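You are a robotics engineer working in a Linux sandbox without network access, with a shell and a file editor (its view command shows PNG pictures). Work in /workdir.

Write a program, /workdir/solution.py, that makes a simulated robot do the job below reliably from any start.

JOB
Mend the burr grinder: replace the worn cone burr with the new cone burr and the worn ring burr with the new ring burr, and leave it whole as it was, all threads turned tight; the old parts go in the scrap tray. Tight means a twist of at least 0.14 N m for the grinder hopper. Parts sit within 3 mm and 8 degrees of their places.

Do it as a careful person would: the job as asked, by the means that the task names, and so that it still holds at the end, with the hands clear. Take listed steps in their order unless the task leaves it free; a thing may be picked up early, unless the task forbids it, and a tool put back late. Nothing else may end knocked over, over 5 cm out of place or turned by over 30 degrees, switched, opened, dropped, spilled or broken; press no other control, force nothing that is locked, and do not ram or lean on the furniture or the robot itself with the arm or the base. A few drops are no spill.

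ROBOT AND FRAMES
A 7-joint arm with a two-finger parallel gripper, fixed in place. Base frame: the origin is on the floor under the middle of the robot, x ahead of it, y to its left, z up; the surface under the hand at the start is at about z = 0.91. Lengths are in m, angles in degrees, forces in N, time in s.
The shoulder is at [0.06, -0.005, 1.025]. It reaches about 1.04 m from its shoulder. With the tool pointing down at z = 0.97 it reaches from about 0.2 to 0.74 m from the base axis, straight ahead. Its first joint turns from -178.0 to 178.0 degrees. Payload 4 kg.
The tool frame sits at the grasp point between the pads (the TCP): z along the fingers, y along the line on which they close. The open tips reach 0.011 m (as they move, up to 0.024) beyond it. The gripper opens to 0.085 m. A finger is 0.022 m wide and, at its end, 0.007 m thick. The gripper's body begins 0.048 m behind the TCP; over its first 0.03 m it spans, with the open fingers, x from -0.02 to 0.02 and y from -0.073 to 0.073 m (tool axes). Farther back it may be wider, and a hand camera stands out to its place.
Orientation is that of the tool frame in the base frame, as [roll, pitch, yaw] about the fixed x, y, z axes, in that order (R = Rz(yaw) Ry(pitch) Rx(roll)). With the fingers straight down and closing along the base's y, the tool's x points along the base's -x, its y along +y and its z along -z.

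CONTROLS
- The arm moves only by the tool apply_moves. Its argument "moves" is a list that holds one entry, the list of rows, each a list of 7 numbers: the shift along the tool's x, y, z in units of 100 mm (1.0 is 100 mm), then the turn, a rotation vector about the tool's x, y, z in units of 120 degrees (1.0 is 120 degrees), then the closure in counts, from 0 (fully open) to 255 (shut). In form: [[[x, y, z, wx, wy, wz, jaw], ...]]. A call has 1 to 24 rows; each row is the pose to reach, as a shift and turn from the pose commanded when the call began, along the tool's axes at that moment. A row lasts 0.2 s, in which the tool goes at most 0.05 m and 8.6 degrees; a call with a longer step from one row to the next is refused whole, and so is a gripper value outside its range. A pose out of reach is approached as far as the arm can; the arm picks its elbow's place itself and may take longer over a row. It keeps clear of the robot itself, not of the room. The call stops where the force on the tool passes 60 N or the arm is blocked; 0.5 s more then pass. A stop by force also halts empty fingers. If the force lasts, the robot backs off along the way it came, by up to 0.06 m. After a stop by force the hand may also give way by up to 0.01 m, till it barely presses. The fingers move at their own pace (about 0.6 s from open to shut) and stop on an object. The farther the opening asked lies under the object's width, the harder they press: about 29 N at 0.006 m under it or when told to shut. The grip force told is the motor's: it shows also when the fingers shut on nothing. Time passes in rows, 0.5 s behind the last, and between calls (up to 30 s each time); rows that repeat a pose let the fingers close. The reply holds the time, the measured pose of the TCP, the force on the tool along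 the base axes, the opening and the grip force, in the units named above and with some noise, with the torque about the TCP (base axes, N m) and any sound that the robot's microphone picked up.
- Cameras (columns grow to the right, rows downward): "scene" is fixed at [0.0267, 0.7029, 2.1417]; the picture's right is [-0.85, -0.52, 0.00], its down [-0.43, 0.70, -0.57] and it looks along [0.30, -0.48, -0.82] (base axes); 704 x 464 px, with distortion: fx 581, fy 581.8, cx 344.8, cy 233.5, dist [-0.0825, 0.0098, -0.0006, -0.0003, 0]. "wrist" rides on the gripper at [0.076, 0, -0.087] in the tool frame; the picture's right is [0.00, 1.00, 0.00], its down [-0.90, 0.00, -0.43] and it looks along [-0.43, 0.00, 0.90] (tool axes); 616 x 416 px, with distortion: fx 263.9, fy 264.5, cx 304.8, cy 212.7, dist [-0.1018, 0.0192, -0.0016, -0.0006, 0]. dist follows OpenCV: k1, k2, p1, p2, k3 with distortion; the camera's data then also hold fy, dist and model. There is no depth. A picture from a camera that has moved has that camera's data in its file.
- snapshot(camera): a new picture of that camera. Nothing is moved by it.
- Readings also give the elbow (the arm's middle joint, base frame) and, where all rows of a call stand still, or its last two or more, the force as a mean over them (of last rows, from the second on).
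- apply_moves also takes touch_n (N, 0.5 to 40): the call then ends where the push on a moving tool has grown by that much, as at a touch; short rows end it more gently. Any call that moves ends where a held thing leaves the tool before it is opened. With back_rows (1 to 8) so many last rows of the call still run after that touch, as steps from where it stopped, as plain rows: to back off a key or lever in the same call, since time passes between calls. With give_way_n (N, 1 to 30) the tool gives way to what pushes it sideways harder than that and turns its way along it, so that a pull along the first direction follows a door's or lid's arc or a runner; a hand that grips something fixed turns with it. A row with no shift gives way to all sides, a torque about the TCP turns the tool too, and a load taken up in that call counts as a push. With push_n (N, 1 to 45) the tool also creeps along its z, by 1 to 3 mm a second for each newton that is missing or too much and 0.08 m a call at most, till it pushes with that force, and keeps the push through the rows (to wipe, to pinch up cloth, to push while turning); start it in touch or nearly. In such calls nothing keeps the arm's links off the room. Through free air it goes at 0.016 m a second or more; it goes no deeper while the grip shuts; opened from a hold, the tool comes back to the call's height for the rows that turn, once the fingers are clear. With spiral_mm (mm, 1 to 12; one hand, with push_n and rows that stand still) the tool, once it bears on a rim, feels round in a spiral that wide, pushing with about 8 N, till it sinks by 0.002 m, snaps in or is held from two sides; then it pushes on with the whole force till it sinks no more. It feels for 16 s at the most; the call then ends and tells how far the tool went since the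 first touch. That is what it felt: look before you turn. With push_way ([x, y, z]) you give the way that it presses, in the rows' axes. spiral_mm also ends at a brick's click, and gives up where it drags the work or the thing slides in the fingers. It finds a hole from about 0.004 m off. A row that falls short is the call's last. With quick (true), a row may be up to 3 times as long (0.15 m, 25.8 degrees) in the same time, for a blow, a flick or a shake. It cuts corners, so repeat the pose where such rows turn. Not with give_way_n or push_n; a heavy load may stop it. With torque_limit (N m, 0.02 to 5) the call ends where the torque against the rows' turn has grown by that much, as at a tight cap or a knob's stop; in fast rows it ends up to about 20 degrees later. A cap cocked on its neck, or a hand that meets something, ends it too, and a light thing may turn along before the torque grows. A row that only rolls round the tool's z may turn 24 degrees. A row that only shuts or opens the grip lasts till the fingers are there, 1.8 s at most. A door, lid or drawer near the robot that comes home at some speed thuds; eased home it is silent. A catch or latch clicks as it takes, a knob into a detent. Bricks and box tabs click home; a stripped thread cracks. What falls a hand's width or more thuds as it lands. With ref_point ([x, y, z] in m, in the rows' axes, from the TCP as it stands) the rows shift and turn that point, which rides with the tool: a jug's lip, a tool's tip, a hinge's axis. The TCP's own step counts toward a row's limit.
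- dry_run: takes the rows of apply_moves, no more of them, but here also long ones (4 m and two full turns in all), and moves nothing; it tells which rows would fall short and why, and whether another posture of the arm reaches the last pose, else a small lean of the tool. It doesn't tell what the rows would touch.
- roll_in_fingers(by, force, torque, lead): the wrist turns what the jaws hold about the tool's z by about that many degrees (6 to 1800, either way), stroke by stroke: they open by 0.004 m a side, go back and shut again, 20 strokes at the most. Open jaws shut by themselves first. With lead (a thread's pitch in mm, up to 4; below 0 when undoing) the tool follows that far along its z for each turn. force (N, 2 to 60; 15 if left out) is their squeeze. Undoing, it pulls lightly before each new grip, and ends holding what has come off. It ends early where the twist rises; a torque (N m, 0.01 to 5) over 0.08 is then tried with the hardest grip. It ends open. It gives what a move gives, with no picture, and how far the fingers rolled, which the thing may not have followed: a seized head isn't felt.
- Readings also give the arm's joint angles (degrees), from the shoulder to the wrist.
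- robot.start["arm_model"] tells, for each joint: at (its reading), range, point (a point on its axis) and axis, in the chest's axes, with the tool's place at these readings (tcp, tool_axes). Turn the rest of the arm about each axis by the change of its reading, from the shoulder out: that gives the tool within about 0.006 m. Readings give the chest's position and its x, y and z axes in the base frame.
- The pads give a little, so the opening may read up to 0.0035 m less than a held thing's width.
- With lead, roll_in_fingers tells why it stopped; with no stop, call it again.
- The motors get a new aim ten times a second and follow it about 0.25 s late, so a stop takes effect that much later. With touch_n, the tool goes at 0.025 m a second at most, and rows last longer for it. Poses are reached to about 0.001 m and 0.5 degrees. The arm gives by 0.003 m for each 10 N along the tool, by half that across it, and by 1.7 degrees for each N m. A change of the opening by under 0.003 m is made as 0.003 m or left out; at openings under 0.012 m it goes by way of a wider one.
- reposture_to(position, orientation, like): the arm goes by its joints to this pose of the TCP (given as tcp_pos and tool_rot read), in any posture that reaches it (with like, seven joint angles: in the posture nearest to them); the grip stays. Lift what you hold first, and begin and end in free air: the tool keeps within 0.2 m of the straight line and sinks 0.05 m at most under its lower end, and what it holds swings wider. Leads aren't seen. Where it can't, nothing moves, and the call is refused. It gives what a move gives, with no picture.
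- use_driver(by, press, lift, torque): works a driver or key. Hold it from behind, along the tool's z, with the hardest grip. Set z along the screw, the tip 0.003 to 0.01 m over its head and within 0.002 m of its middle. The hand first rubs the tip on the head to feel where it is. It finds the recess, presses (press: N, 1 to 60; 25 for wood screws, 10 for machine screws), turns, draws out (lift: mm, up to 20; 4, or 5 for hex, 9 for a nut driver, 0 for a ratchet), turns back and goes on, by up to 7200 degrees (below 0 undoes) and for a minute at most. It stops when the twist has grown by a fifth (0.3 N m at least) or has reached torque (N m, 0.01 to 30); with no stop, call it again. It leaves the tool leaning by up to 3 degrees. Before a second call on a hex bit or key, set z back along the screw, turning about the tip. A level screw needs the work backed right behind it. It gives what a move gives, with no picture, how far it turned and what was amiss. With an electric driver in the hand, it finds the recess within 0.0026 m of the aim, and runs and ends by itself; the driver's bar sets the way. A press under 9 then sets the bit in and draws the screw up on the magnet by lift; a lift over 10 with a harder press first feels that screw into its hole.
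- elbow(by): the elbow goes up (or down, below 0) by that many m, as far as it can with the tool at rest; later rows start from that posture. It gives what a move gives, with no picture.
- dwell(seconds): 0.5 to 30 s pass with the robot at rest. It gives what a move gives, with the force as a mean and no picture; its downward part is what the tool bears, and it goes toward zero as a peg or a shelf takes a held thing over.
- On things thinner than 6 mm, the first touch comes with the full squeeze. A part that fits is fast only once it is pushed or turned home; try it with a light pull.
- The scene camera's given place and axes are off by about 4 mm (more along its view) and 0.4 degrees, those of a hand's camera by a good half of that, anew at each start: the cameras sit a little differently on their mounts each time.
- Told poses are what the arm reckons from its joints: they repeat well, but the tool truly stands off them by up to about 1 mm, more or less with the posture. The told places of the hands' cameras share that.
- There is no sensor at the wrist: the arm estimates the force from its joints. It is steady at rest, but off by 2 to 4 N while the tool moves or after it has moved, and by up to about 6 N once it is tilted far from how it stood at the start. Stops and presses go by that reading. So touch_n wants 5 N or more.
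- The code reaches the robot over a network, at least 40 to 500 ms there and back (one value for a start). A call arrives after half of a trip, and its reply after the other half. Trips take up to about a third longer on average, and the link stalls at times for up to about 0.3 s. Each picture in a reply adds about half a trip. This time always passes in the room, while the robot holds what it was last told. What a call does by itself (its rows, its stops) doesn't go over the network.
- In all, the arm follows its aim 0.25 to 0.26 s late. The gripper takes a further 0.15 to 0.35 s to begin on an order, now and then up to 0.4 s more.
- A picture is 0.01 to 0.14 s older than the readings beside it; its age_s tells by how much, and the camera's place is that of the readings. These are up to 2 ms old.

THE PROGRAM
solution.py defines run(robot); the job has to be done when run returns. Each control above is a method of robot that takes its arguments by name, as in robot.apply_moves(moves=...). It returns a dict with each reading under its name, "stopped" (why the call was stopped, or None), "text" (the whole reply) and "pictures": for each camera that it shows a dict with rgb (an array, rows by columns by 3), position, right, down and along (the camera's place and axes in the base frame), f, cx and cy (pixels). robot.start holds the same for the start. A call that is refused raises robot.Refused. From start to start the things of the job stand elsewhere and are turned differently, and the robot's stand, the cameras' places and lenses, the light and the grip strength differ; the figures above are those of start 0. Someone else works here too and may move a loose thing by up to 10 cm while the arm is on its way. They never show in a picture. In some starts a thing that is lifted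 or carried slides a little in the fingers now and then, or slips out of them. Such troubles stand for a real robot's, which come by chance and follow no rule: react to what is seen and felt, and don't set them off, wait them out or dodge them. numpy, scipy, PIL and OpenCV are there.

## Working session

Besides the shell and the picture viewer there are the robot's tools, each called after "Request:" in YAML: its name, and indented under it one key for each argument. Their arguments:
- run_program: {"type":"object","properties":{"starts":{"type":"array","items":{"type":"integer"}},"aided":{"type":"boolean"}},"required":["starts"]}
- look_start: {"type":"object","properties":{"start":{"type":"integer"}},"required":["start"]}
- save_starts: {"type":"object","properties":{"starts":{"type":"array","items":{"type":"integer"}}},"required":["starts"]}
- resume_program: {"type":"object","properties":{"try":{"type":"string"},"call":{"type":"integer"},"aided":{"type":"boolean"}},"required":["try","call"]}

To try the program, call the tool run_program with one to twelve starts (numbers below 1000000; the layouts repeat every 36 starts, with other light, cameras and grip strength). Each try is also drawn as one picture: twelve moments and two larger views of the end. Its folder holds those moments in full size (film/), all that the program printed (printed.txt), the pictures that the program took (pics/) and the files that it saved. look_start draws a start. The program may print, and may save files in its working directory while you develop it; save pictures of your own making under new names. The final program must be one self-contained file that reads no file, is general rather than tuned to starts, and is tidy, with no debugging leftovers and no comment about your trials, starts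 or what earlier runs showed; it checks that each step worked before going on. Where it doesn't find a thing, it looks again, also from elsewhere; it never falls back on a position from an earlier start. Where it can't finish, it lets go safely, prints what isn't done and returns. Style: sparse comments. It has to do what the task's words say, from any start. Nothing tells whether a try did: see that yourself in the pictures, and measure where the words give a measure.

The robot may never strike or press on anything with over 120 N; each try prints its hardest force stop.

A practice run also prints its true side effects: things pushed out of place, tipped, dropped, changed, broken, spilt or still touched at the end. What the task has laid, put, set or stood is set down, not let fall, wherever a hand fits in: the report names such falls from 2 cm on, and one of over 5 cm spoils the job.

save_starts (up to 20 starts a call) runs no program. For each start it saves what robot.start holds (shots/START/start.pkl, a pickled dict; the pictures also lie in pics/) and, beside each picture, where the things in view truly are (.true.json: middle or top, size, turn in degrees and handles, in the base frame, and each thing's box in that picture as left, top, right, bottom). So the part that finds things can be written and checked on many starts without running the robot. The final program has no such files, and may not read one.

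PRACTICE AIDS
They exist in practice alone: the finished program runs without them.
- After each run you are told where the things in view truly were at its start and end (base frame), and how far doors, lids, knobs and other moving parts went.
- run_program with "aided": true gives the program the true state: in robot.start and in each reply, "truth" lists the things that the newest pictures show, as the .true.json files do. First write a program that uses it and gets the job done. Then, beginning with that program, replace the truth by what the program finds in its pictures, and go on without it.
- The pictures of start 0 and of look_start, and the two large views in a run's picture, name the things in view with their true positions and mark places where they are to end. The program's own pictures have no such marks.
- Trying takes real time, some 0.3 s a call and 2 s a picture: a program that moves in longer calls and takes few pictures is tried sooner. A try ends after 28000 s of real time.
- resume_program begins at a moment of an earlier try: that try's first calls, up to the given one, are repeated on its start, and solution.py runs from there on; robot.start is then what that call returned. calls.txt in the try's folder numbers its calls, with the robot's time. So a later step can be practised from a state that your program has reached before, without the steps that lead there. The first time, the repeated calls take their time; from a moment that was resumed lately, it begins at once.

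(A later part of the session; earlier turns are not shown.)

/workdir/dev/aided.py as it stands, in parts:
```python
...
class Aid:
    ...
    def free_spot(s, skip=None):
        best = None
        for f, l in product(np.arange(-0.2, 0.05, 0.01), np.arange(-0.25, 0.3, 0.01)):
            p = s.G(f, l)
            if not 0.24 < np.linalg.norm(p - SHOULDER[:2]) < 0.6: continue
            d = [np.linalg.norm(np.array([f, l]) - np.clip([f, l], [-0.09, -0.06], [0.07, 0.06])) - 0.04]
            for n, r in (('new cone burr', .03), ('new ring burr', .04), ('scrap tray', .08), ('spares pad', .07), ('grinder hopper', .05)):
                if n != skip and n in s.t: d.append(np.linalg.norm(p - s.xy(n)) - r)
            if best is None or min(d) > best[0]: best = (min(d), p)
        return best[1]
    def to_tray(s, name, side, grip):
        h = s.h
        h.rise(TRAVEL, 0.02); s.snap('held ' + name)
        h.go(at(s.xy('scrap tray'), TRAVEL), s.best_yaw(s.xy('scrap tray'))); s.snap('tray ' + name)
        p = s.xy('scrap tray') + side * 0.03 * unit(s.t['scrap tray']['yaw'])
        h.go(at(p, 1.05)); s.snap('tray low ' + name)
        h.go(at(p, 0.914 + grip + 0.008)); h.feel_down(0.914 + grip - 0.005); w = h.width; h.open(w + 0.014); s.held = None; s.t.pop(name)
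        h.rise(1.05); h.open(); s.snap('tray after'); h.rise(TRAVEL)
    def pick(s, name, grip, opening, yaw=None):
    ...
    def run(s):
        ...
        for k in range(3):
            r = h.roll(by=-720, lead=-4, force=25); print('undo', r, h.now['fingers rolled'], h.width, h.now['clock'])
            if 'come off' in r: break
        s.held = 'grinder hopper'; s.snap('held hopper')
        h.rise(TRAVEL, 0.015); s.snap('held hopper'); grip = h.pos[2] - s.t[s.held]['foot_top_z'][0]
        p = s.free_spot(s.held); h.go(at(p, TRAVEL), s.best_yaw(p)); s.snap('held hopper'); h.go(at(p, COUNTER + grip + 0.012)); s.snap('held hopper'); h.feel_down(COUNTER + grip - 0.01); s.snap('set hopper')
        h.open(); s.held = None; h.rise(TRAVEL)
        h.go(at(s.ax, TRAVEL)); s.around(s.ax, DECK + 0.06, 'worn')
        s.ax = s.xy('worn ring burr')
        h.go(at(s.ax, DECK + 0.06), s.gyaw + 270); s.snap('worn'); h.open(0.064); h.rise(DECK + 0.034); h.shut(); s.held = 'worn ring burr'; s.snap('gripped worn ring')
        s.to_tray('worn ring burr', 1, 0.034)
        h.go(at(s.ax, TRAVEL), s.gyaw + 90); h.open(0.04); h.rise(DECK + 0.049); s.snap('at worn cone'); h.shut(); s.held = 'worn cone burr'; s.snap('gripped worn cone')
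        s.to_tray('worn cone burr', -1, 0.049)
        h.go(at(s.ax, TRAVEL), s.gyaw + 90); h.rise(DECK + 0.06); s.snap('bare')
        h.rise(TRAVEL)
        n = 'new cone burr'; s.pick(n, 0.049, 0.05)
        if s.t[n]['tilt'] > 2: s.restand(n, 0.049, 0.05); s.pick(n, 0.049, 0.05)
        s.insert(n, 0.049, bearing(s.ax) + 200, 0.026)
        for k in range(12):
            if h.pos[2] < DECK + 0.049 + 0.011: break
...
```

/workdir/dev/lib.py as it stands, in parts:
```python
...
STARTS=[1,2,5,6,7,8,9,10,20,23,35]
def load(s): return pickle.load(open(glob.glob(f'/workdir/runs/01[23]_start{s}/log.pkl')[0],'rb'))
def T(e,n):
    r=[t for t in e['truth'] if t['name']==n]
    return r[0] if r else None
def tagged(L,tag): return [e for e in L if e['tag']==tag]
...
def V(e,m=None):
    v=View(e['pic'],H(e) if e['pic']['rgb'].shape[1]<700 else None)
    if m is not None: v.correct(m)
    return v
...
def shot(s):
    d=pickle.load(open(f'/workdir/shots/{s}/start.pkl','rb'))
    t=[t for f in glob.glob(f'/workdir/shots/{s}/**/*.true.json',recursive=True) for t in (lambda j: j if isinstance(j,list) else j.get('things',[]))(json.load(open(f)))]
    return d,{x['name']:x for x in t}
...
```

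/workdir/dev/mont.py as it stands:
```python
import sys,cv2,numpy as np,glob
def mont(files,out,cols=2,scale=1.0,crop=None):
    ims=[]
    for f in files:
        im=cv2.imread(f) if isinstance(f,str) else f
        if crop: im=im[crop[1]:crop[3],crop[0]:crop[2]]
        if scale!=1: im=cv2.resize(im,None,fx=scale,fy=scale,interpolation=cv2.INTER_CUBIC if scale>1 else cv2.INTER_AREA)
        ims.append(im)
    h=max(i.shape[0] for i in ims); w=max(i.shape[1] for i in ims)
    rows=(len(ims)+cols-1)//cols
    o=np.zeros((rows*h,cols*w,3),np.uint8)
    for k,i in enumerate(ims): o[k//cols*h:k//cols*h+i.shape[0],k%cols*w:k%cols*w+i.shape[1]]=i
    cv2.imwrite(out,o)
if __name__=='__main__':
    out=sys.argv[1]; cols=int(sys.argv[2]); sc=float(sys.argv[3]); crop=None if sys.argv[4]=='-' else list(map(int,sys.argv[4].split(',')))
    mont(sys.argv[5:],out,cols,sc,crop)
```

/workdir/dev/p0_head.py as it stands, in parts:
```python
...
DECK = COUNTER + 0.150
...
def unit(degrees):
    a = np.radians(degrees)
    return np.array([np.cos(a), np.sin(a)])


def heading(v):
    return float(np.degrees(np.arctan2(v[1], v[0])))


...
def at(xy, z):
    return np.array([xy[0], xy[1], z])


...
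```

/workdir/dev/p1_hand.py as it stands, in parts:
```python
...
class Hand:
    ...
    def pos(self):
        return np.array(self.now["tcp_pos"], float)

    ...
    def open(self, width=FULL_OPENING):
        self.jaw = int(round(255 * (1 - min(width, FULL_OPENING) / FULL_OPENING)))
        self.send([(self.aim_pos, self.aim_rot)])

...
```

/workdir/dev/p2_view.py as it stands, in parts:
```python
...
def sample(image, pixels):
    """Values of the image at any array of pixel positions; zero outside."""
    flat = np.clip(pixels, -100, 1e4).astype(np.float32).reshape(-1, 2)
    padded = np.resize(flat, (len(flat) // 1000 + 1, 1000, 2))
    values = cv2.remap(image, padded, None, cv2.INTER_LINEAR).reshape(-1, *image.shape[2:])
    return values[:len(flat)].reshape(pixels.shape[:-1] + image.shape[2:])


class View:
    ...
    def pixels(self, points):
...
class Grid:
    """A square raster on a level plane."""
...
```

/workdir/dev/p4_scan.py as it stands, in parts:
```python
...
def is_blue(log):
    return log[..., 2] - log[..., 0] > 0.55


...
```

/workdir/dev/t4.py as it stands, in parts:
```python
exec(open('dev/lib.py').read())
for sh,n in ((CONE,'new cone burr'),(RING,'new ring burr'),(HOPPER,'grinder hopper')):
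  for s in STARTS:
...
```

```bash
cd /workdir; python - <<'E'
exec(open('dev/lib.py').read())
def ch(l): l=np.median(l.reshape(-1,3),0); return np.array([l.mean(),l[0]-l[1],l[1]-l[2]])
for s in STARTS:
    L=load(s); o=[]
    def patch(e,p,r): 
        v=V(e); return sample(v.soft,v.pixels(Grid(p,r,r/4,p[2]).points))
    e=tagged(L,'survey')[4]; v=V(e); st=ch(v.soft[:200,200:400][~is_blue(v.soft[:200,200:400]-[0.4,0.2,-.2]*np.ones(3))])
    f=lambda x:'%5.2f %5.2f %5.2f'%tuple(x)
    e=tagged(L,'tray low worn ring burr')[0]; tr=ch(patch(e,np.array(T(e,'scrap tray')['centre']),0.04))
    e=tagged(L,'worn')[0]; c=np.array(T(e,'worn ring burr')['centre']); br=ch(patch(e,c+[0,0,.01],0.015)); dk=ch(patch(e,at(c[:2]-unit(heading(c[:2]-V(e).pos[:2]))*0.045,DECK),0.008))
    e=tagged(L,'local grinder hopper')[0]; hp=ch(patch(e,np.array(T(e,'grinder hopper')['centre']),0.02))
    e=tagged(L,'tray after')[-1]; t=T(e,'worn cone burr'); wc=ch(patch(e,np.array(t['centre']),0.005)) if t else st
    print('%2d'%s,'stone',f(st),'|tray',f(tr-st),'|brown',f(br-st),'|wc',f(wc-st),'|deck',f(dk-st),'|hop',f(hp-st))
E
cat > /workdir/solution.py <<'E'
def run(robot):
    r=robot.dry_run(moves=[[[0,0,-0.4,0,0,0,0],[0,0,-0.4,0,0.5,0,0],[0,0,-0.4,0,-0.5,0,0]]]); print({k:v for k,v in r.items()})
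    r=robot.dry_run(moves=[[[0,0,-0.4,0,0,0,0],[-5,0,-0.4,0,0,0,0],[0,0,0,0,0,1.4,0],[0,0,0,0,0,-1.4,0]]]); print({k:v for k,v in r.items()})
    print([(j['at'],j['range']) for j in robot.start['arm_model']['joints']] if 'joints' in robot.start['arm_model'] else robot.start['arm_model'].keys())
E
```

```text
 1 stone  5.13  0.10  0.19 |tray -0.45  0.50 -0.11 |brown -1.59  0.29  0.35 |wc -1.41  0.49  0.35 |deck  0.24 -0.07 -0.07 |hop -1.27 -0.05 -0.10
 2 stone  5.08  0.16  0.27 |tray -0.29  0.56 -0.11 |brown -1.61  0.31  0.29 |wc -1.12  0.31  0.39 |deck  0.39 -0.10 -0.07 |hop -1.16 -0.04 -0.09
 5 stone  5.12  0.13  0.24 |tray -0.56  0.51 -0.12 |brown -1.78  0.30  0.33 |wc -1.31  0.38  0.36 |deck  0.17 -0.07 -0.05 |hop -1.06 -0.02 -0.05
 6 stone  5.11  0.14  0.20 |tray -0.43  0.56 -0.08 |brown -1.93  0.31  0.22 |wc  0.00  0.00  0.00 |deck  0.29 -0.07 -0.05 |hop -1.06 -0.03 -0.04
 7 stone  4.84  0.18  0.27 |tray -0.27  0.47 -0.12 |brown -1.81  0.34  0.01 |wc -1.53  0.64  0.17 |deck  0.41 -0.08 -0.05 |hop -1.09 -0.05 -0.04
 8 stone  4.91  0.14  0.24 |tray -0.40  0.53 -0.11 |brown -1.48  0.30  0.30 |wc -1.39  0.53  0.24 |deck  0.40 -0.08 -0.09 |hop -1.17 -0.08 -0.14
 9 stone  5.10  0.15  0.25 |tray -0.53  0.51 -0.09 |brown -1.65  0.33  0.33 |wc -1.78  0.67  0.21 |deck  0.13 -0.05 -0.03 |hop -1.38 -0.03 -0.04
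10 stone  5.13  0.10  0.14 |tray -0.40  0.53 -0.11 |brown -1.95  0.37  0.18 |wc -1.59  0.51  0.30 |deck  0.28 -0.07 -0.07 |hop -1.18 -0.01 -0.10
20 stone  5.25  0.06  0.17 |tray -0.58  0.61 -0.09 |brown -2.12  0.32  0.18 |wc -1.79  0.68  0.29 |deck  0.12 -0.07 -0.08 |hop -1.56 -0.04 -0.09
23 stone  5.02  0.19  0.21 |tray -0.20  0.45 -0.13 |brown -1.51  0.30  0.32 |wc -1.18  0.42  0.30 |deck  0.43 -0.09 -0.08 |hop -1.34  0.01 -0.07
35 stone  4.91  0.19  0.25 |tray -0.39  0.45 -0.13 |brown -1.53  0.28  0.28 |wc -1.45  0.54  0.27 |deck  0.31 -0.05 -0.04 |hop -0.85 -0.05 -0.13
```

Request:
run_program:
  starts: [0]
  aided: true

```text
start 0: the program ran to its end; ended at 0 s after 2 calls; force stops 0; side effects: none; picture: runs/014_start0/film.png
truly, at the start (base frame, m): new cone burr middle [0.613, 0.224, 0.932], turned 148.0 degrees; new ring burr middle [0.346, 0.291, 0.925], turned -118.0 degrees; grinder hopper middle [0.5, 0.05, 1.099], turned -90.0 degrees; scrap tray top [0.463, -0.139, 0.914], turned -113.0 degrees; scrap tray middle [0.463, -0.139, 0.924], turned -113.0 degrees; burr grinder middle [0.488, 0.05, 0.994], turned -90.0 degrees; grinder leaflet middle [0.71, -0.055, 1.043], turned -96.0 degrees
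truly, at the end (base frame, m): new cone burr middle [0.613, 0.224, 0.932], turned 148.0 degrees; new ring burr middle [0.346, 0.291, 0.925], turned -118.0 degrees; grinder hopper middle [0.5, 0.05, 1.099], turned -90.0 degrees; scrap tray top [0.463, -0.139, 0.914], turned -113.0 degrees; scrap tray middle [0.463, -0.139, 0.924], turned -113.0 degrees; burr grinder middle [0.488, 0.05, 0.994], turned -90.0 degrees; grinder leaflet middle [0.71, -0.055, 1.043], turned -96.0 degrees
); short by 0.001 m and 46.0 degrees; another posture of the arm reaches the last pose)', 'truth': [{'name': 'new cone burr', 'centre': [0.613, 0.224, 0.932], 'size': [0.024, 0.028, 0.044], 'yaw': 148.0, 'tilt': 0, 'foot_top_z': [0.91, 0.954]}, {'name': 'new ring burr', 'centre': [0.346, 0.291, 0.925], 'size': [0.051, 0.044, 0.026], 'yaw': -118.0, 'tilt': 7, 'foot_top_z': [0.91, 0.941]}, {'name': 'grinder hopper', 'centre': [0.5, 0.05, 1.099], 'size': [0.059, 0.059, 0.078], 'yaw': -90.0, 'tilt': 0, 'foot_top_z': [1.06, 1.138]}, {'name': 'scrap tray', 'top': [0.463, -0.139, 0.914], 'size': [0.134, 0.114], 'yaw': -113.0}, {'name': 'scrap tray', 'centre': [0.463, -0.139, 0.924], 'size': [0.14, 0.12, 0.028], 'yaw': -113.0, 'tilt': 0, 'foot_top_z': [0.91, 0.938]}, {'name': 'burr grinder', 'centre': [0.488, 0.05, 0.994], 'size': [0.124, 0.155, 0.168], 'yaw': -90.0, 'tilt': 0, 'foot_top_z': [0.91, 1.078]}, {'name': 'grinder leaflet', 'centre': [0.71, -0.055, 1.043], 'size': [0.42, 0.193, 0.265], 'yaw': -96.0, 'tilt': 0, 'foot_top_z': [0.91, 1.175]}], 'pictures': {}}
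{'stopped': None, 'text': 'would fall short: row 2, 3, 4 (row 2: joint 6 at its end (1 is at the shoulder); short by 0.361 m and 1.0 degrees; another posture of the arm reaches the last pose)', 'would fall short': 'row 2, 3, 4 (row 2: joint 6 at its end (1 is at the shoulder); short by 0.361 m and 1.0 degrees; another posture of the arm reaches the last pose)', 'truth': [{'name': 'new cone burr', 'centre': [0.613, 0.224, 0.932], 'size': [0.024, 0.028, 0.044], 'yaw': 148.0, 'tilt': 0, 'foot_top_z': [0.91, 0.954]}, {'name': 'new ring burr', 'centre': [0.346, 0.291, 0.925], 'size': [0.051, 0.044, 0.026], 'yaw': -118.0, 'tilt': 7, 'foot_top_z': [0.91, 0.941]}, {'name': 'grinder hopper', 'centre': [0.5, 0.05, 1.099], 'size': [0.059, 0.059, 0.078], 'yaw': -90.0, 'tilt': 0, 'foot_top_z': [1.06, 1.138]}, {'name': 'scrap tray', 'top': [0.463, -0.139, 0.914], 'size': [0.134, 0.114], 'yaw': -113.0}, {'name': 'scrap tray', 'centre': [0.463, -0.139, 0.924], 'size': [0.14, 0.12, 0.028], 'yaw': -113.0, 'tilt': 0, 'foot_top_z': [0.91, 0.938]}, {'name': 'burr grinder', 'centre': [0.488, 0.05, 0.994], 'size': [0.124, 0.155, 0.168], 'yaw': -90.0, 'tilt': 0, 'foot_top_z': [0.91, 1.078]}, {'name': 'grinder leaflet', 'centre': [0.71, -0.055, 1.043], 'size': [0.42, 0.193, 0.265], 'yaw': -96.0, 'tilt': 0, 'foot_top_z': [0.91, 1.175]}], 'pictures': {}}
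dict_keys(['at', 'range', 'point', 'axis', 'slides', 'tcp', 'tool_axes'])
```

```bash
cd /workdir; cp runs/013_start5/solution.py dev/old_aided_solution.py; python - <<'E'
exec(open('dev/lib.py').read())
d,t=shot(0); m=d['arm_model']
np.set_printoptions(precision=4)
for k in m: print(k,np.array(m[k]).tolist())
print(d.keys())
E
cat runs/014_start0/printed.txt | cut -c1-260 | head -2; ls dev; cat dev/p3_outline.py | sed -n '/the grinder/,$p'
```

```text
at [-3.29, 17.86, 23.96, 70.87, -7.16, 92.75, -154.13]
range [[-175.0, 175.0], [-126.0, 126.0], [-175.0, 175.0], [2.0, 145.0], [-175.0, 175.0], [-117.0, 117.0], [-175.0, 175.0]]
point [[0.06, 0.0, -0.1284], [0.0597, -0.0054, 0.0], [0.1237, -0.0154, 0.2002], [0.1909, -0.0135, 0.3997], [0.3811, -0.0986, 0.4087], [0.4763, -0.1447, 0.4137], [0.4763, -0.1445, 0.2463]]
axis [[0.0, 0.0, 1.0], [0.0573, 0.9984, 0.0], [-0.3062, 0.0176, -0.9518], [0.4383, 0.8902, -0.1246], [-0.8987, 0.4359, -0.0472], [0.4364, 0.8997, -0.0001], [0.0007, -0.0003, 1.0]]
slides [False, False, False, False, False, False, False]
tcp [0.4762, -0.1444, 0.1042]
tool_axes [[-1.0, 0.0001, 0.0007], [0.0001, 1.0, 0.0003], [-0.0007, 0.0003, -1.0]]
dict_keys(['stopped', 'text', 'clock', 'tcp_pos', 'tool_rot', 'contact_force', 'ft_torque', 'grip_width', 'finger_force', 'joint angles', 'elbow', 'chest position', 'chest axes', 'pictures', 'arm_model'])
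{'stopped': None, 'text': 'would fall short: row 2, 3 (row 2: joint 6 at its end (1 is at the shoulder); short by 0.001 m and 46.0 degrees; another posture of the arm reaches the last pose)', 'would fall short': 'row 2, 3 (row 2: joint 6 at its end (1 is at th
{'stopped': None, 'text': 'would fall short: row 2, 3, 4 (row 2: joint 6 at its end (1 is at the shoulder); short by 0.361 m and 1.0 degrees; another posture of the arm reaches the last pose)', 'would fall short': 'row 2, 3, 4 (row 2: joint 6 at its end (1 is 
aided.py
base.py
e1.py
e2.py
e3.py
e4.py
e5.py
e6.py
e7.py
e8.py
lib.py
mont.py
mounts.pkl
old_aided_solution.py
p0_head.py
p1_hand.py
p2_view.py
p3_outline.py
p4_scan.py
show.py
t1.py
t2.py
t3.py
t4.py
# ---------------------------------------------------------------- the grinder

def hopper_contrast(view, places):
    """High where a dark hopper stands in the middle of a plain, pale deck."""
    toward = view.pos[:2] - places[..., :2]
    toward = toward / np.linalg.norm(toward, axis=-1, keepdims=True)

    def grey(spots):
        values, seen = [], 1.0
        for angle, radius, z in spots:
            xy = places[..., :2] + toward @ axes(angle).T * radius
            pixels = view.pixels(np.concatenate([xy, np.full_like(xy[..., :1], DECK + z)], -1))
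            values.append(sample(view.soft, pixels).mean(-1))
            seen = np.minimum(seen, sample(view.clear, pixels))
        return np.sort(values, 0), seen

    deck, deck_seen = grey(product(range(-75, 76, 25), (0.039, 0.048), [0]))
    wall, wall_seen = grey(product(range(-60, 61, 20), [0.022], (0.012, 0.019)))
    return (deck[1] - wall[-2] - 0.5 * (deck[-2] - deck[1]) - 0.5 * (wall[-2] - wall[1])) * deck_seen * wall_seen


def peaks(values, radius, count):
    """Row and column of the highest local maxima."""
    values = values.astype(np.float32)
    rows, columns = np.nonzero(values >= cv2.dilate(values, np.ones((2 * radius + 1,) * 2)))
    order = np.argsort(-values[rows, columns])[:count]
    return list(zip(rows[order], columns[order]))


def grinder_yaw(views, xy, step=3):
    """The direction from the grinder's front to its back, and the sharpness of its outline."""
    outline = join(HEAD, BASE)
    yaw = max(range(0, 360, step), key=lambda a: sharpness(views, outline, at(xy, DECK), turned(a)))
    return yaw, sharpness(views, outline, at(xy, DECK), turned(yaw))


def sight_grinder(view):
    """A rough place of the hopper's axis from a single picture, and how convincing it is."""
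    grid = Grid(SHOULDER + [0.3, 0, 0], 0.66, 0.004, DECK)
    near = (np.linalg.norm(grid.xy - SHOULDER[:2], axis=-1) < 0.72) & view.sees(grid.points)
    scores = np.full(near.shape, -1.0)
    scores[near] = hopper_contrast(view, grid.points[near])
    found = []
    for cell in peaks(scores, 6, 4):
        yaw, _ = grinder_yaw([view], grid.xy[cell], 6)
        (x, y, _), sharp = climb(lambda p: sharpness([view], join(HEAD, BASE, circle(0.0294, 0.078, 12), circle(0.0294, 0, 8)), at(p[:2], DECK), turned(p[2])),
                                 [*grid.xy[cell], yaw], np.array([0.002, 0.002, 3]))
        found.append((scores[cell], sharp, np.array([x, y])))
    return found
```

```bash
cd /workdir && ls -la . dev runs | head -120 && cat dev/p0_head.py dev/p1_hand.py
```

```text
.:
total 68
drwxr-xr-x  8 agent agent  4096 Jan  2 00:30 .
drwxr-xr-x 22 root  root   4096 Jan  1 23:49 ..
drwxr-xr-x  2 agent agent  4096 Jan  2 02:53 dev
drwxr-xr-x  2 agent agent  4096 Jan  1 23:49 pics
drwxr-xr-x 25 agent agent  4096 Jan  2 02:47 runs
drwxr-xr-x 38 agent agent  4096 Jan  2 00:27 shots
-rw-r--r--  1 agent agent   441 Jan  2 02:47 solution.py
drwxr-xr-x  3 agent agent  4096 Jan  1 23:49 start0
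-rw-r--r--  1 agent agent   829 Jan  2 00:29 summ.py
-rw-r--r--  1 agent agent 25200 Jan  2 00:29 summ.txt
drwxr-xr-x  2 agent agent  4096 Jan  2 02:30 v

dev:
total 144
drwxr-xr-x 2 agent agent  4096 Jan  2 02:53 .
drwxr-xr-x 8 agent agent  4096 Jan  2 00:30 ..
-rw-r--r-- 1 agent agent  8400 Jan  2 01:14 aided.py
-rw-r--r-- 1 agent agent  3010 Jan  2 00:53 base.py
-rw-r--r-- 1 agent agent   749 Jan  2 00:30 e1.py
-rw-r--r-- 1 agent agent   943 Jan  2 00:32 e2.py
-rw-r--r-- 1 agent agent  2054 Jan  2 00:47 e3.py
-rw-r--r-- 1 agent agent   883 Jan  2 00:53 e4.py
-rw-r--r-- 1 agent agent  1562 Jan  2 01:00 e5.py
-rw-r--r-- 1 agent agent  1272 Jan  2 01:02 e6.py
-rw-r--r-- 1 agent agent   472 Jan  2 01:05 e7.py
-rw-r--r-- 1 agent agent  1362 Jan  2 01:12 e8.py
-rw-r--r-- 1 agent agent  1319 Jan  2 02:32 lib.py
-rw-r--r-- 1 agent agent   833 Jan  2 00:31 mont.py
-rw-r--r-- 1 agent agent  1002 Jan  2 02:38 mounts.pkl
-rw-r--r-- 1 agent agent 14703 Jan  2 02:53 old_aided_solution.py
-rw-r--r-- 1 agent agent  1119 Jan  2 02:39 p0_head.py
-rw-r--r-- 1 agent agent  5218 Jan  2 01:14 p1_hand.py
-rw-r--r-- 1 agent agent  6508 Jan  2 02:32 p2_view.py
-rw-r--r-- 1 agent agent  5670 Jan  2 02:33 p3_outline.py
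-rw-r--r-- 1 agent agent  8638 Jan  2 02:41 p4_scan.py
-rw-r--r-- 1 agent agent   308 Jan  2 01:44 show.py
-rw-r--r-- 1 agent agent   285 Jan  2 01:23 t1.py
-rw-r--r-- 1 agent agent   995 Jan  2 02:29 t2.py
-rw-r--r-- 1 agent agent   988 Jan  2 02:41 t3.py
-rw-r--r-- 1 agent agent   771 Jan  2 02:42 t4.py

runs:
total 100
drwxr-xr-x 25 agent agent 4096 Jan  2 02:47 .
drwxr-xr-x  8 agent agent 4096 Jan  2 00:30 ..
drwxr-xr-x  4 agent agent 4096 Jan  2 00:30 003_start0
drwxr-xr-x  4 agent agent 4096 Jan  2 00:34 004_start0
drwxr-xr-x  4 agent agent 4096 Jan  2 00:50 005_start0
drwxr-xr-x  4 agent agent 4096 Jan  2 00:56 006_start0
drwxr-xr-x  4 agent agent 4096 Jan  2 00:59 007_start0
drwxr-xr-x  4 agent agent 4096 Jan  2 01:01 008_start0
drwxr-xr-x  4 agent agent 4096 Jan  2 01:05 009_start0
drwxr-xr-x  4 agent agent 4096 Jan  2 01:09 010_start0
drwxr-xr-x  4 agent agent 4096 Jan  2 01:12 011_start0
drwxr-xr-x  4 agent agent 4096 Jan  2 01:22 012_start1
drwxr-xr-x  4 agent agent 4096 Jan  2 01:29 013_start10
drwxr-xr-x  4 agent agent 4096 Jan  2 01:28 013_start13
drwxr-xr-x  4 agent agent 4096 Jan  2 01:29 013_start2
drwxr-xr-x  4 agent agent 4096 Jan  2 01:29 013_start20
drwxr-xr-x  4 agent agent 4096 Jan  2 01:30 013_start23
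drwxr-xr-x  4 agent agent 4096 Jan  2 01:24 013_start32
drwxr-xr-x  4 agent agent 4096 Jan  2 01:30 013_start35
drwxr-xr-x  4 agent agent 4096 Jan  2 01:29 013_start5
drwxr-xr-x  4 agent agent 4096 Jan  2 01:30 013_start6
drwxr-xr-x  4 agent agent 4096 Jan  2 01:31 013_start7
drwxr-xr-x  4 agent agent 4096 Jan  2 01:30 013_start8
drwxr-xr-x  4 agent agent 4096 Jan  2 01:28 013_start9
drwxr-xr-x  4 agent agent 4096 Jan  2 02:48 014_start0
"""Replace both burrs of the grinder, using the hand camera and touch."""
from dataclasses import dataclass
from itertools import combinations, product

import cv2
import numpy as np
from scipy.optimize import least_squares, minimize
from scipy.spatial.transform import Rotation

UP = np.array([0.0, 0.0, 1.0])
COUNTER = 0.910
DECK = COUNTER + 0.150
TRAVEL = DECK + 0.110

SHOULDER = np.array([0.06, 0.0, 1.025])
UPPER_ARM, FOREARM, WRIST = 0.4208, 0.3143, 0.3095
FULL_OPENING = 0.0851


class Failure(Exception):
    pass


def unit(degrees):
    a = np.radians(degrees)
    return np.array([np.cos(a), np.sin(a)])


def heading(v):
    return float(np.degrees(np.arctan2(v[1], v[0])))


def wrap(angle, period=360.0):
    return (angle + period / 2) % period - period / 2


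def at(xy, z):
    return np.array([xy[0], xy[1], z])


def spin(rotvec):
    return Rotation.from_rotvec(rotvec).as_matrix()


def rotvec(matrix):
    return Rotation.from_matrix(matrix).as_rotvec()


def axes(yaw):
    """Columns: the direction yaw and the direction to its left."""
    return np.column_stack([unit(yaw), unit(yaw + 90)])


# ---------------------------------------------------------------- the arm

def bearing(p):
    return heading(np.asarray(p)[:2] - SHOULDER[:2])


def needed_lean(p):
    """Least outward lean of the tool (radians) with which the arm reaches p."""
    lean = np.radians(np.arange(0, 60, 0.25))
    out = np.linalg.norm(p[:2] - SHOULDER[:2]) - WRIST * np.sin(lean)
    up = p[2] + WRIST * np.cos(lean) - SHOULDER[2]
    span = np.hypot(out, up)
    bend = np.arccos(np.clip((FOREARM**2 + span**2 - UPPER_ARM**2) / (2 * FOREARM * span), -1, 1))
    fits = (span < UPPER_ARM + FOREARM - 0.008) & (np.arctan2(up, out) - bend - lean < np.radians(25))
    return lean[np.argmax(fits)] if fits.any() else lean[-1]


def tool_axes(p, yaw):
    """Fingers down, as far as the reach allows; the hand camera looks toward yaw."""
    lean = spin(at(unit(bearing(p) - 90), 0) * needed_lean(p))
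    return lean @ spin(UP * np.radians(yaw)) @ np.diag([-1.0, 1.0, -1.0])


def wrist_yaw(yaw, p):
    """The equivalent of yaw that lies within the last joint's range at p."""
    return bearing(p) + float(np.clip((yaw - bearing(p)) % 360, 8, 352))


class Hand:
    """Moves the tool, and keeps track of the commanded pose that rows start from."""

    def __init__(self, robot):
        self.robot = robot
        self.now = robot.start
        self.jaw = 0
        self.resync()

    @property
    def pos(self):
        return np.array(self.now["tcp_pos"], float)

    @property
    def rot(self):
        return Rotation.from_euler("xyz", self.now["tool_rot"], degrees=True).as_matrix()

    @property
    def width(self):
        return self.now["grip_width"]

    @property
    def yaw(self):
        r = self.aim_rot
        seen = heading([r[1, 1] - r[0, 0], -r[0, 1] - r[1, 0]])
        guess = self.now["joint angles"][6] + 180 + bearing(self.pos)
        return guess + wrap(seen - guess)

    def resync(self):
        self.aim_pos, self.aim_rot, self.trust = self.pos, self.rot, 0

    def send(self, poses, **options):
        rows = [[*map(float, self.aim_rot.T @ (p - self.aim_pos) * 10),
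                 *map(float, np.degrees(rotvec(self.aim_rot.T @ r)) / 120), self.jaw] for p, r in poses]
        self.now = self.robot.apply_moves(moves=[rows], **options)
        if self.now["stopped"]:
            self.aim_pos, self.aim_rot = min(poses, key=lambda pose: np.linalg.norm(pose[0] - self.pos)
                                             + 0.1 * np.linalg.norm(rotvec(pose[1].T @ self.rot)))
            self.aim_pos = at(self.aim_pos, self.pos[2])
        else:
            self.aim_pos, self.aim_rot = poses[-1]
        shift, turn = self.pos - self.aim_pos, rotvec(self.rot @ self.aim_rot.T)
        if np.linalg.norm(shift) > 0.002 or np.linalg.norm(turn) > 0.02 or "push_n" in options:
            self.resync()
        elif not options:
            # Readings scatter about the commanded pose, so their running mean recovers it.
            self.trust = min(self.trust + 1, 6)
            self.aim_pos = self.aim_pos + shift / (self.trust + 1)
            self.aim_rot = spin(turn / (self.trust + 1)) @ self.aim_rot
        return self.now["stopped"]

    def go(self, p, yaw=None, step=0.035, turn=8.0, **options):
        """Straight move; returns why it stopped early, if it did."""
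        p = np.asarray(p, float)
        p0, yaw0 = self.aim_pos, self.yaw
        yaw = wrist_yaw(yaw0 if yaw is None else yaw, p)
        slack = rotvec(self.aim_rot @ tool_axes(p0, yaw0).T)
        count = int(max(np.linalg.norm(p - p0) / step, abs(yaw - yaw0) / turn)) + 1
        while True:
            poses = [(p0 + s * (p - p0), spin(slack * (1 - s)) @ tool_axes(p0 + s * (p - p0), yaw0 + s * (yaw - yaw0)))
                     for s in np.linspace(0, 1, count + 1)]
            if all(np.linalg.norm(rotvec(a[1].T @ b[1])) < np.radians(8.1) for a, b in zip(poses, poses[1:])):
                break
            count += 1 + count // 8
        for part in np.array_split(np.arange(1, count + 1), (count + 20) // 21):
            stopped = self.send([poses[k] for k in part], **options)
            if stopped:
                return stopped
        return None

    def rise(self, z, step=0.035):
        return self.go(at(self.aim_pos, z), step=step)

    def feel_down(self, z, force=6):
        """Lowers toward z; tells whether something was met."""
        return bool(self.go(at(self.aim_pos, z), step=0.002, touch_n=force))

    def open(self, width=FULL_OPENING):
        self.jaw = int(round(255 * (1 - min(width, FULL_OPENING) / FULL_OPENING)))
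        self.send([(self.aim_pos, self.aim_rot)])

    def shut(self):
        self.open(0.0)
        return self.width

    def press(self, force, rows=3, turn=0.0, **options):
        steps = np.linspace(0, 1, rows + 1)[1:]
        return self.send([(self.aim_pos, spin(UP * np.radians(turn * s)) @ self.aim_rot) for s in steps],
                         push_n=force, **options)

    def roll(self, **arguments):
        self.now = self.robot.roll_in_fingers(**arguments)
        self.resync()
        self.jaw = 255 if self.now["finger_force"] > 5 else int(round(255 * (1 - min(self.width / FULL_OPENING, 1))))
        return self.now["stopped"] or ""
```

```bash
cd /workdir && cat dev/p2_view.py dev/p3_outline.py
```

```text
# ---------------------------------------------------------------- pictures

def blur(image, sigma):
    return cv2.GaussianBlur(image, (0, 0), sigma)


def sample(image, pixels):
    """Values of the image at any array of pixel positions; zero outside."""
    flat = np.clip(pixels, -100, 1e4).astype(np.float32).reshape(-1, 2)
    padded = np.resize(flat, (len(flat) // 1000 + 1, 1000, 2))
    values = cv2.remap(image, padded, None, cv2.INTER_LINEAR).reshape(-1, *image.shape[2:])
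    return values[:len(flat)].reshape(pixels.shape[:-1] + image.shape[2:])


class View:
    """A picture, its camera, and which of its pixels the gripper leaves clear."""

    def __init__(self, picture, hand=None):
        self.rgb = np.asarray(picture["rgb"], np.float32)
        self.log = np.log(self.rgb + 12)
        self.soft = blur(self.log, 0.7)
        self.told_rot = np.array([picture["right"], picture["down"], picture["along"]], float)
        self.told_pos = np.array(picture["position"], float)
        self.focal = np.array([picture["f"], picture.get("fy", picture["f"])])
        self.middle = np.array([picture["cx"], picture["cy"]])
        self.dist = np.array(picture.get("dist", [0] * 5), float)
        self.correct(np.zeros(6))
        self.clear = np.zeros(self.rgb.shape[:2], np.float32)
        self.clear[2:-2, 2:-2] = 1
        if hand:
            self.hide_gripper(hand.pos, hand.rot, hand.width / 2)

    def hide_gripper(self, pos, rot, half):
        outline = np.array([[-.012, half - .012, -.045], [-.012, half - .002, -.015], [-.012, half - .002, .024],
                            [.012, half - .001, .024], [.012, half + .010, .024], [.013, half + .014, -.012],
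                            [.020, half + .040, -.030], [.020, .090, -.060], [-.030, .090, -.070]])
        for side in (1, -1):
            cv2.fillPoly(self.clear, [np.int32(self.pixels(pos + outline * [1, side, 1] @ rot.T))], 0)
        self.clear[int(self.pixels(pos + rot @ [0.02, 0, -0.048])[1]):] = 0

    def correct(self, mount, shift=(0, 0)):
        """Applies the camera's error on its mount (shift and turn, in its own axes) and the arm's."""
        self.pos = self.told_pos + self.told_rot.T @ mount[:3] + at(shift, 0)
        self.rot = spin(mount[3:]) @ self.told_rot

    def pixels(self, points):
        c = (np.asarray(points) - self.pos) @ self.rot.T
        depth = np.maximum(c[..., 2], 1e-3)
        x, y = np.clip(c[..., 0] / depth, -3, 3), np.clip(c[..., 1] / depth, -3, 3)
        r2 = x * x + y * y
        k1, k2, p1, p2, k3 = self.dist
        near = np.minimum(r2, 3)
        gain = 1 + near * (k1 + near * (k2 + near * k3))
        u = x * gain + 2 * p1 * x * y + p2 * (r2 + 2 * x * x)
        v = y * gain + 2 * p2 * x * y + p1 * (r2 + 2 * y * y)
        return np.stack([u, v], -1) * self.focal + self.middle

    def onto(self, points, z):
        """Where the rays through these points meet the level z."""
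        rays = points - self.pos
        return self.pos + rays * ((z - self.pos[2]) / np.minimum(rays[..., 2:], -1e-3))

    def sees(self, points):
        return sample(self.clear, self.pixels(points)) > 0.99

    def colours(self, points):
        return sample(self.rgb, self.pixels(points))


class Grid:
    """A square raster on a level plane."""

    def __init__(self, middle, half, step, z=COUNTER):
        self.step, self.z = step, z
        self.origin = np.asarray(middle)[:2] - half
        ticks = np.arange(int(2 * half / step) + 1) * step
        x, y = np.meshgrid(self.origin[0] + ticks, self.origin[1] + ticks)
        self.points = np.dstack([x, y, np.full_like(x, z)])
        self.xy = self.points[..., :2]

    def cells(self, points):
        return (np.asarray(points)[..., :2] - self.origin) / self.step

    def texture(self, view):
        """The view laid on the plane: its fine detail, its colours and where it is usable."""
        pixels = view.pixels(self.points)
        log = sample(view.log, pixels)
        usable = (sample(view.clear, pixels) > 0.99) & (log.min(2) < np.log(250))
        weight = usable.astype(np.float32)
        grey = log.mean(2)
        detail = (blur(grey, 0.6) - blur(grey * weight, 2.5) / (blur(weight, 2.5) + 1e-6)) * weight
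        return detail, log, usable


def calibrate(views):
    """The hand camera's mount error, from patches of the counter that several views share."""
    grid = Grid(np.mean([v.pos for v in views], 0), 0.35, 0.0015)
    flats = [grid.texture(v) for v in views]
    size, reach, pairs = 10, 7, []
    for (i, (a, _, ok_a)), (j, (b, _, ok_b)) in combinations(enumerate(flats), 2):
        both = cv2.erode(np.uint8(ok_a & ok_b), np.ones((2 * size + 5,) * 2), borderValue=0)
        here, there = [], []
        for r, c in product(range(size + reach, len(a) - size - reach, 16), repeat=2):
            if not both[r, c]:
                continue
            wide = size + reach
            score = cv2.matchTemplate(b[r - wide:r + wide + 1, c - wide:c + wide + 1],
                                      a[r - size:r + size + 1, c - size:c + size + 1], cv2.TM_CCOEFF_NORMED)
            _, best, _, (x, y) = cv2.minMaxLoc(score)
            if best < 0.7 or min(x, y) == 0 or max(x, y) == 2 * reach:
                continue
            lines = np.array([score[y, x - 1:x + 2], score[y - 1:y + 2, x]])
            bend = 2 * best - lines[:, 0] - lines[:, 2]
            if bend.min() > 0.04:
                shift = np.array([x, y]) - reach + (lines[:, 2] - lines[:, 0]) / (2 * bend)
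                here.append(grid.points[r, c])
                there.append(grid.points[r, c] + at(shift * grid.step, 0))
        if here:
            pairs.append([(views[k], (np.array(p) - views[k].pos) @ views[k].rot.T) for k, p in ((i, here), (j, there))])

    def misfit(x):
        for view, shift in zip(views, x[6:].reshape(-1, 2)):
            view.correct(x[:6], shift)
        gaps = []
        for (a, p), (b, q) in pairs:
            seen = (a.onto(a.pos + p @ a.rot, COUNTER) - b.pos) @ b.rot.T
            gaps.append((seen[:, :2] / seen[:, 2:] - q[:, :2] / q[:, 2:]).ravel() / 0.0007)
        return np.concatenate(gaps)

    spread = np.r_[[0.001] * 3, [0.002] * 3, [0.0002] * 2 * len(views)]
    x = np.zeros(len(spread))
    for limit in (20, 3, 1.5):
        weight = 1 / np.hypot(1, misfit(x) / limit) ** 2
        x = least_squares(lambda x: np.r_[misfit(x) * weight, x / spread], x, x_scale=spread, max_nfev=6).x
    calibrate.res = misfit(x); calibrate.x=x
    return x[:6]


# ---------------------------------------------------------------- outlines

def circle(radius, z, arcs=24):
    """An outline: points and their outward normals, in short runs."""
    normals = np.array([at(unit(a), 0) for a in np.arange(arcs * 4) * 90 / arcs]).reshape(arcs, 4, 3)
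    return np.stack([normals * radius + UP * z, normals])


def line(start, end, z, runs=1):
    points = np.linspace(at(start, z), at(end, z), runs * 4).reshape(runs, 4, 3)
    normal = at(unit(heading(np.subtract(end, start)) - 90), 0)
    return np.stack([points, np.broadcast_to(normal, points.shape)])


def join(*outlines):
    return np.concatenate(outlines, 1)


def box(back, front, half, z, corner=0.008):
    a, b, c = back + corner, front - corner, half - corner
    return join(line((a, -half), (b, -half), z, 5), line((front, -c), (front, c), z, 5),
                line((b, half), (a, half), z, 5), line((back, c), (back, -c), z, 5))


def turned(yaw):
    return spin(UP * np.radians(yaw))


def sharpness(views, outline, places, rot=np.eye(3), half=0.15):
    """How well the pictures' edges follow the outline at each place, from 0 to 1."""
    places = np.asarray(places, float)
    points, normals = places[..., None, None, :] + outline[0] @ rot.T, outline[1] @ rot.T
    total, count = 0.0, 0.0
    for view in views:
        step = normals * np.linalg.norm(places.reshape(-1, 3).mean(0) + outline[0, 0, 0] * UP - view.pos) / view.focal[0]
        outer, inner = view.pixels(points + step), view.pixels(points - step)
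        jump = np.linalg.norm((sample(view.soft, outer) - sample(view.soft, inner)).mean(-2), axis=-1)
        seen = np.minimum(sample(view.clear, outer), sample(view.clear, inner)).min(-1)
        total = total + (seen * jump / (jump + half)).sum(-1)
        count = count + seen.sum(-1)
    return total / np.maximum(count, 0.4 * outline.shape[1] * len(views))


def climb(score, start, steps):
    """The arguments of score's nearest maximum, and its value."""
    start = np.asarray(start, float)
    best = minimize(lambda x: -score(start + x * steps), np.zeros(len(start)), method="Nelder-Mead",
                    options={"initial_simplex": np.vstack([np.zeros(len(start)), np.eye(len(start))]),
                             "xatol": 0.03, "fatol": 1e-3})
    return start + best.x * steps, -best.fun


def fit_level(views, outline, guess, reach, rot=np.eye(3), step=0.001):
    """The best place for an upright outline within reach of the guess, and its sharpness."""
    places = Grid(guess, reach, step, guess[2]).points.reshape(-1, 3)
    scores = np.concatenate([sharpness(views, outline, part, rot)
                             for part in np.array_split(places, len(places) // 500 + 1)])
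    xy, score = climb(lambda xy: sharpness(views, outline, at(xy, guess[2]), rot), places[scores.argmax(), :2], step / 2)
    return at(xy, guess[2]), score


HOPPER_RIM = join(circle(0.0294, 0.078), circle(0.0263, 0.078))
RING_RIM = join(circle(0.0219, 0.026), circle(0.0191, 0.026))
CONE_TOP = circle(0.0071, 0.044, 12)
COLLAR = join(circle(0.0255, 0.010), circle(0.0226, 0.010))
HEAD = box(-0.0625, 0.0625, 0.058, -0.006, 0.012)
BASE = box(-0.090, 0.065, 0.0615, -0.142)


# ---------------------------------------------------------------- the grinder

def hopper_contrast(view, places):
    """High where a dark hopper stands in the middle of a plain, pale deck."""
    toward = view.pos[:2] - places[..., :2]
    toward = toward / np.linalg.norm(toward, axis=-1, keepdims=True)

    def grey(spots):
        values, seen = [], 1.0
        for angle, radius, z in spots:
            xy = places[..., :2] + toward @ axes(angle).T * radius
            pixels = view.pixels(np.concatenate([xy, np.full_like(xy[..., :1], DECK + z)], -1))
            values.append(sample(view.soft, pixels).mean(-1))
            seen = np.minimum(seen, sample(view.clear, pixels))
        return np.sort(values, 0), seen

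    deck, deck_seen = grey(product(range(-75, 76, 25), (0.039, 0.048), [0]))
    wall, wall_seen = grey(product(range(-60, 61, 20), [0.022], (0.012, 0.019)))
    return (deck[1] - wall[-2] - 0.5 * (deck[-2] - deck[1]) - 0.5 * (wall[-2] - wall[1])) * deck_seen * wall_seen


def peaks(values, radius, count):
    """Row and column of the highest local maxima."""
    values = values.astype(np.float32)
    rows, columns = np.nonzero(values >= cv2.dilate(values, np.ones((2 * radius + 1,) * 2)))
    order = np.argsort(-values[rows, columns])[:count]
    return list(zip(rows[order], columns[order]))


def grinder_yaw(views, xy, step=3):
    """The direction from the grinder's front to its back, and the sharpness of its outline."""
    outline = join(HEAD, BASE)
    yaw = max(range(0, 360, step), key=lambda a: sharpness(views, outline, at(xy, DECK), turned(a)))
    return yaw, sharpness(views, outline, at(xy, DECK), turned(yaw))


def sight_grinder(view):
    """A rough place of the hopper's axis from a single picture, and how convincing it is."""
    grid = Grid(SHOULDER + [0.3, 0, 0], 0.66, 0.004, DECK)
    near = (np.linalg.norm(grid.xy - SHOULDER[:2], axis=-1) < 0.72) & view.sees(grid.points)
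    scores = np.full(near.shape, -1.0)
    scores[near] = hopper_contrast(view, grid.points[near])
    found = []
    for cell in peaks(scores, 6, 4):
        yaw, _ = grinder_yaw([view], grid.xy[cell], 6)
        (x, y, _), sharp = climb(lambda p: sharpness([view], join(HEAD, BASE, circle(0.0294, 0.078, 12), circle(0.0294, 0, 8)), at(p[:2], DECK), turned(p[2])),
                                 [*grid.xy[cell], yaw], np.array([0.002, 0.002, 3]))
        found.append((scores[cell], sharp, np.array([x, y])))
    return found
```

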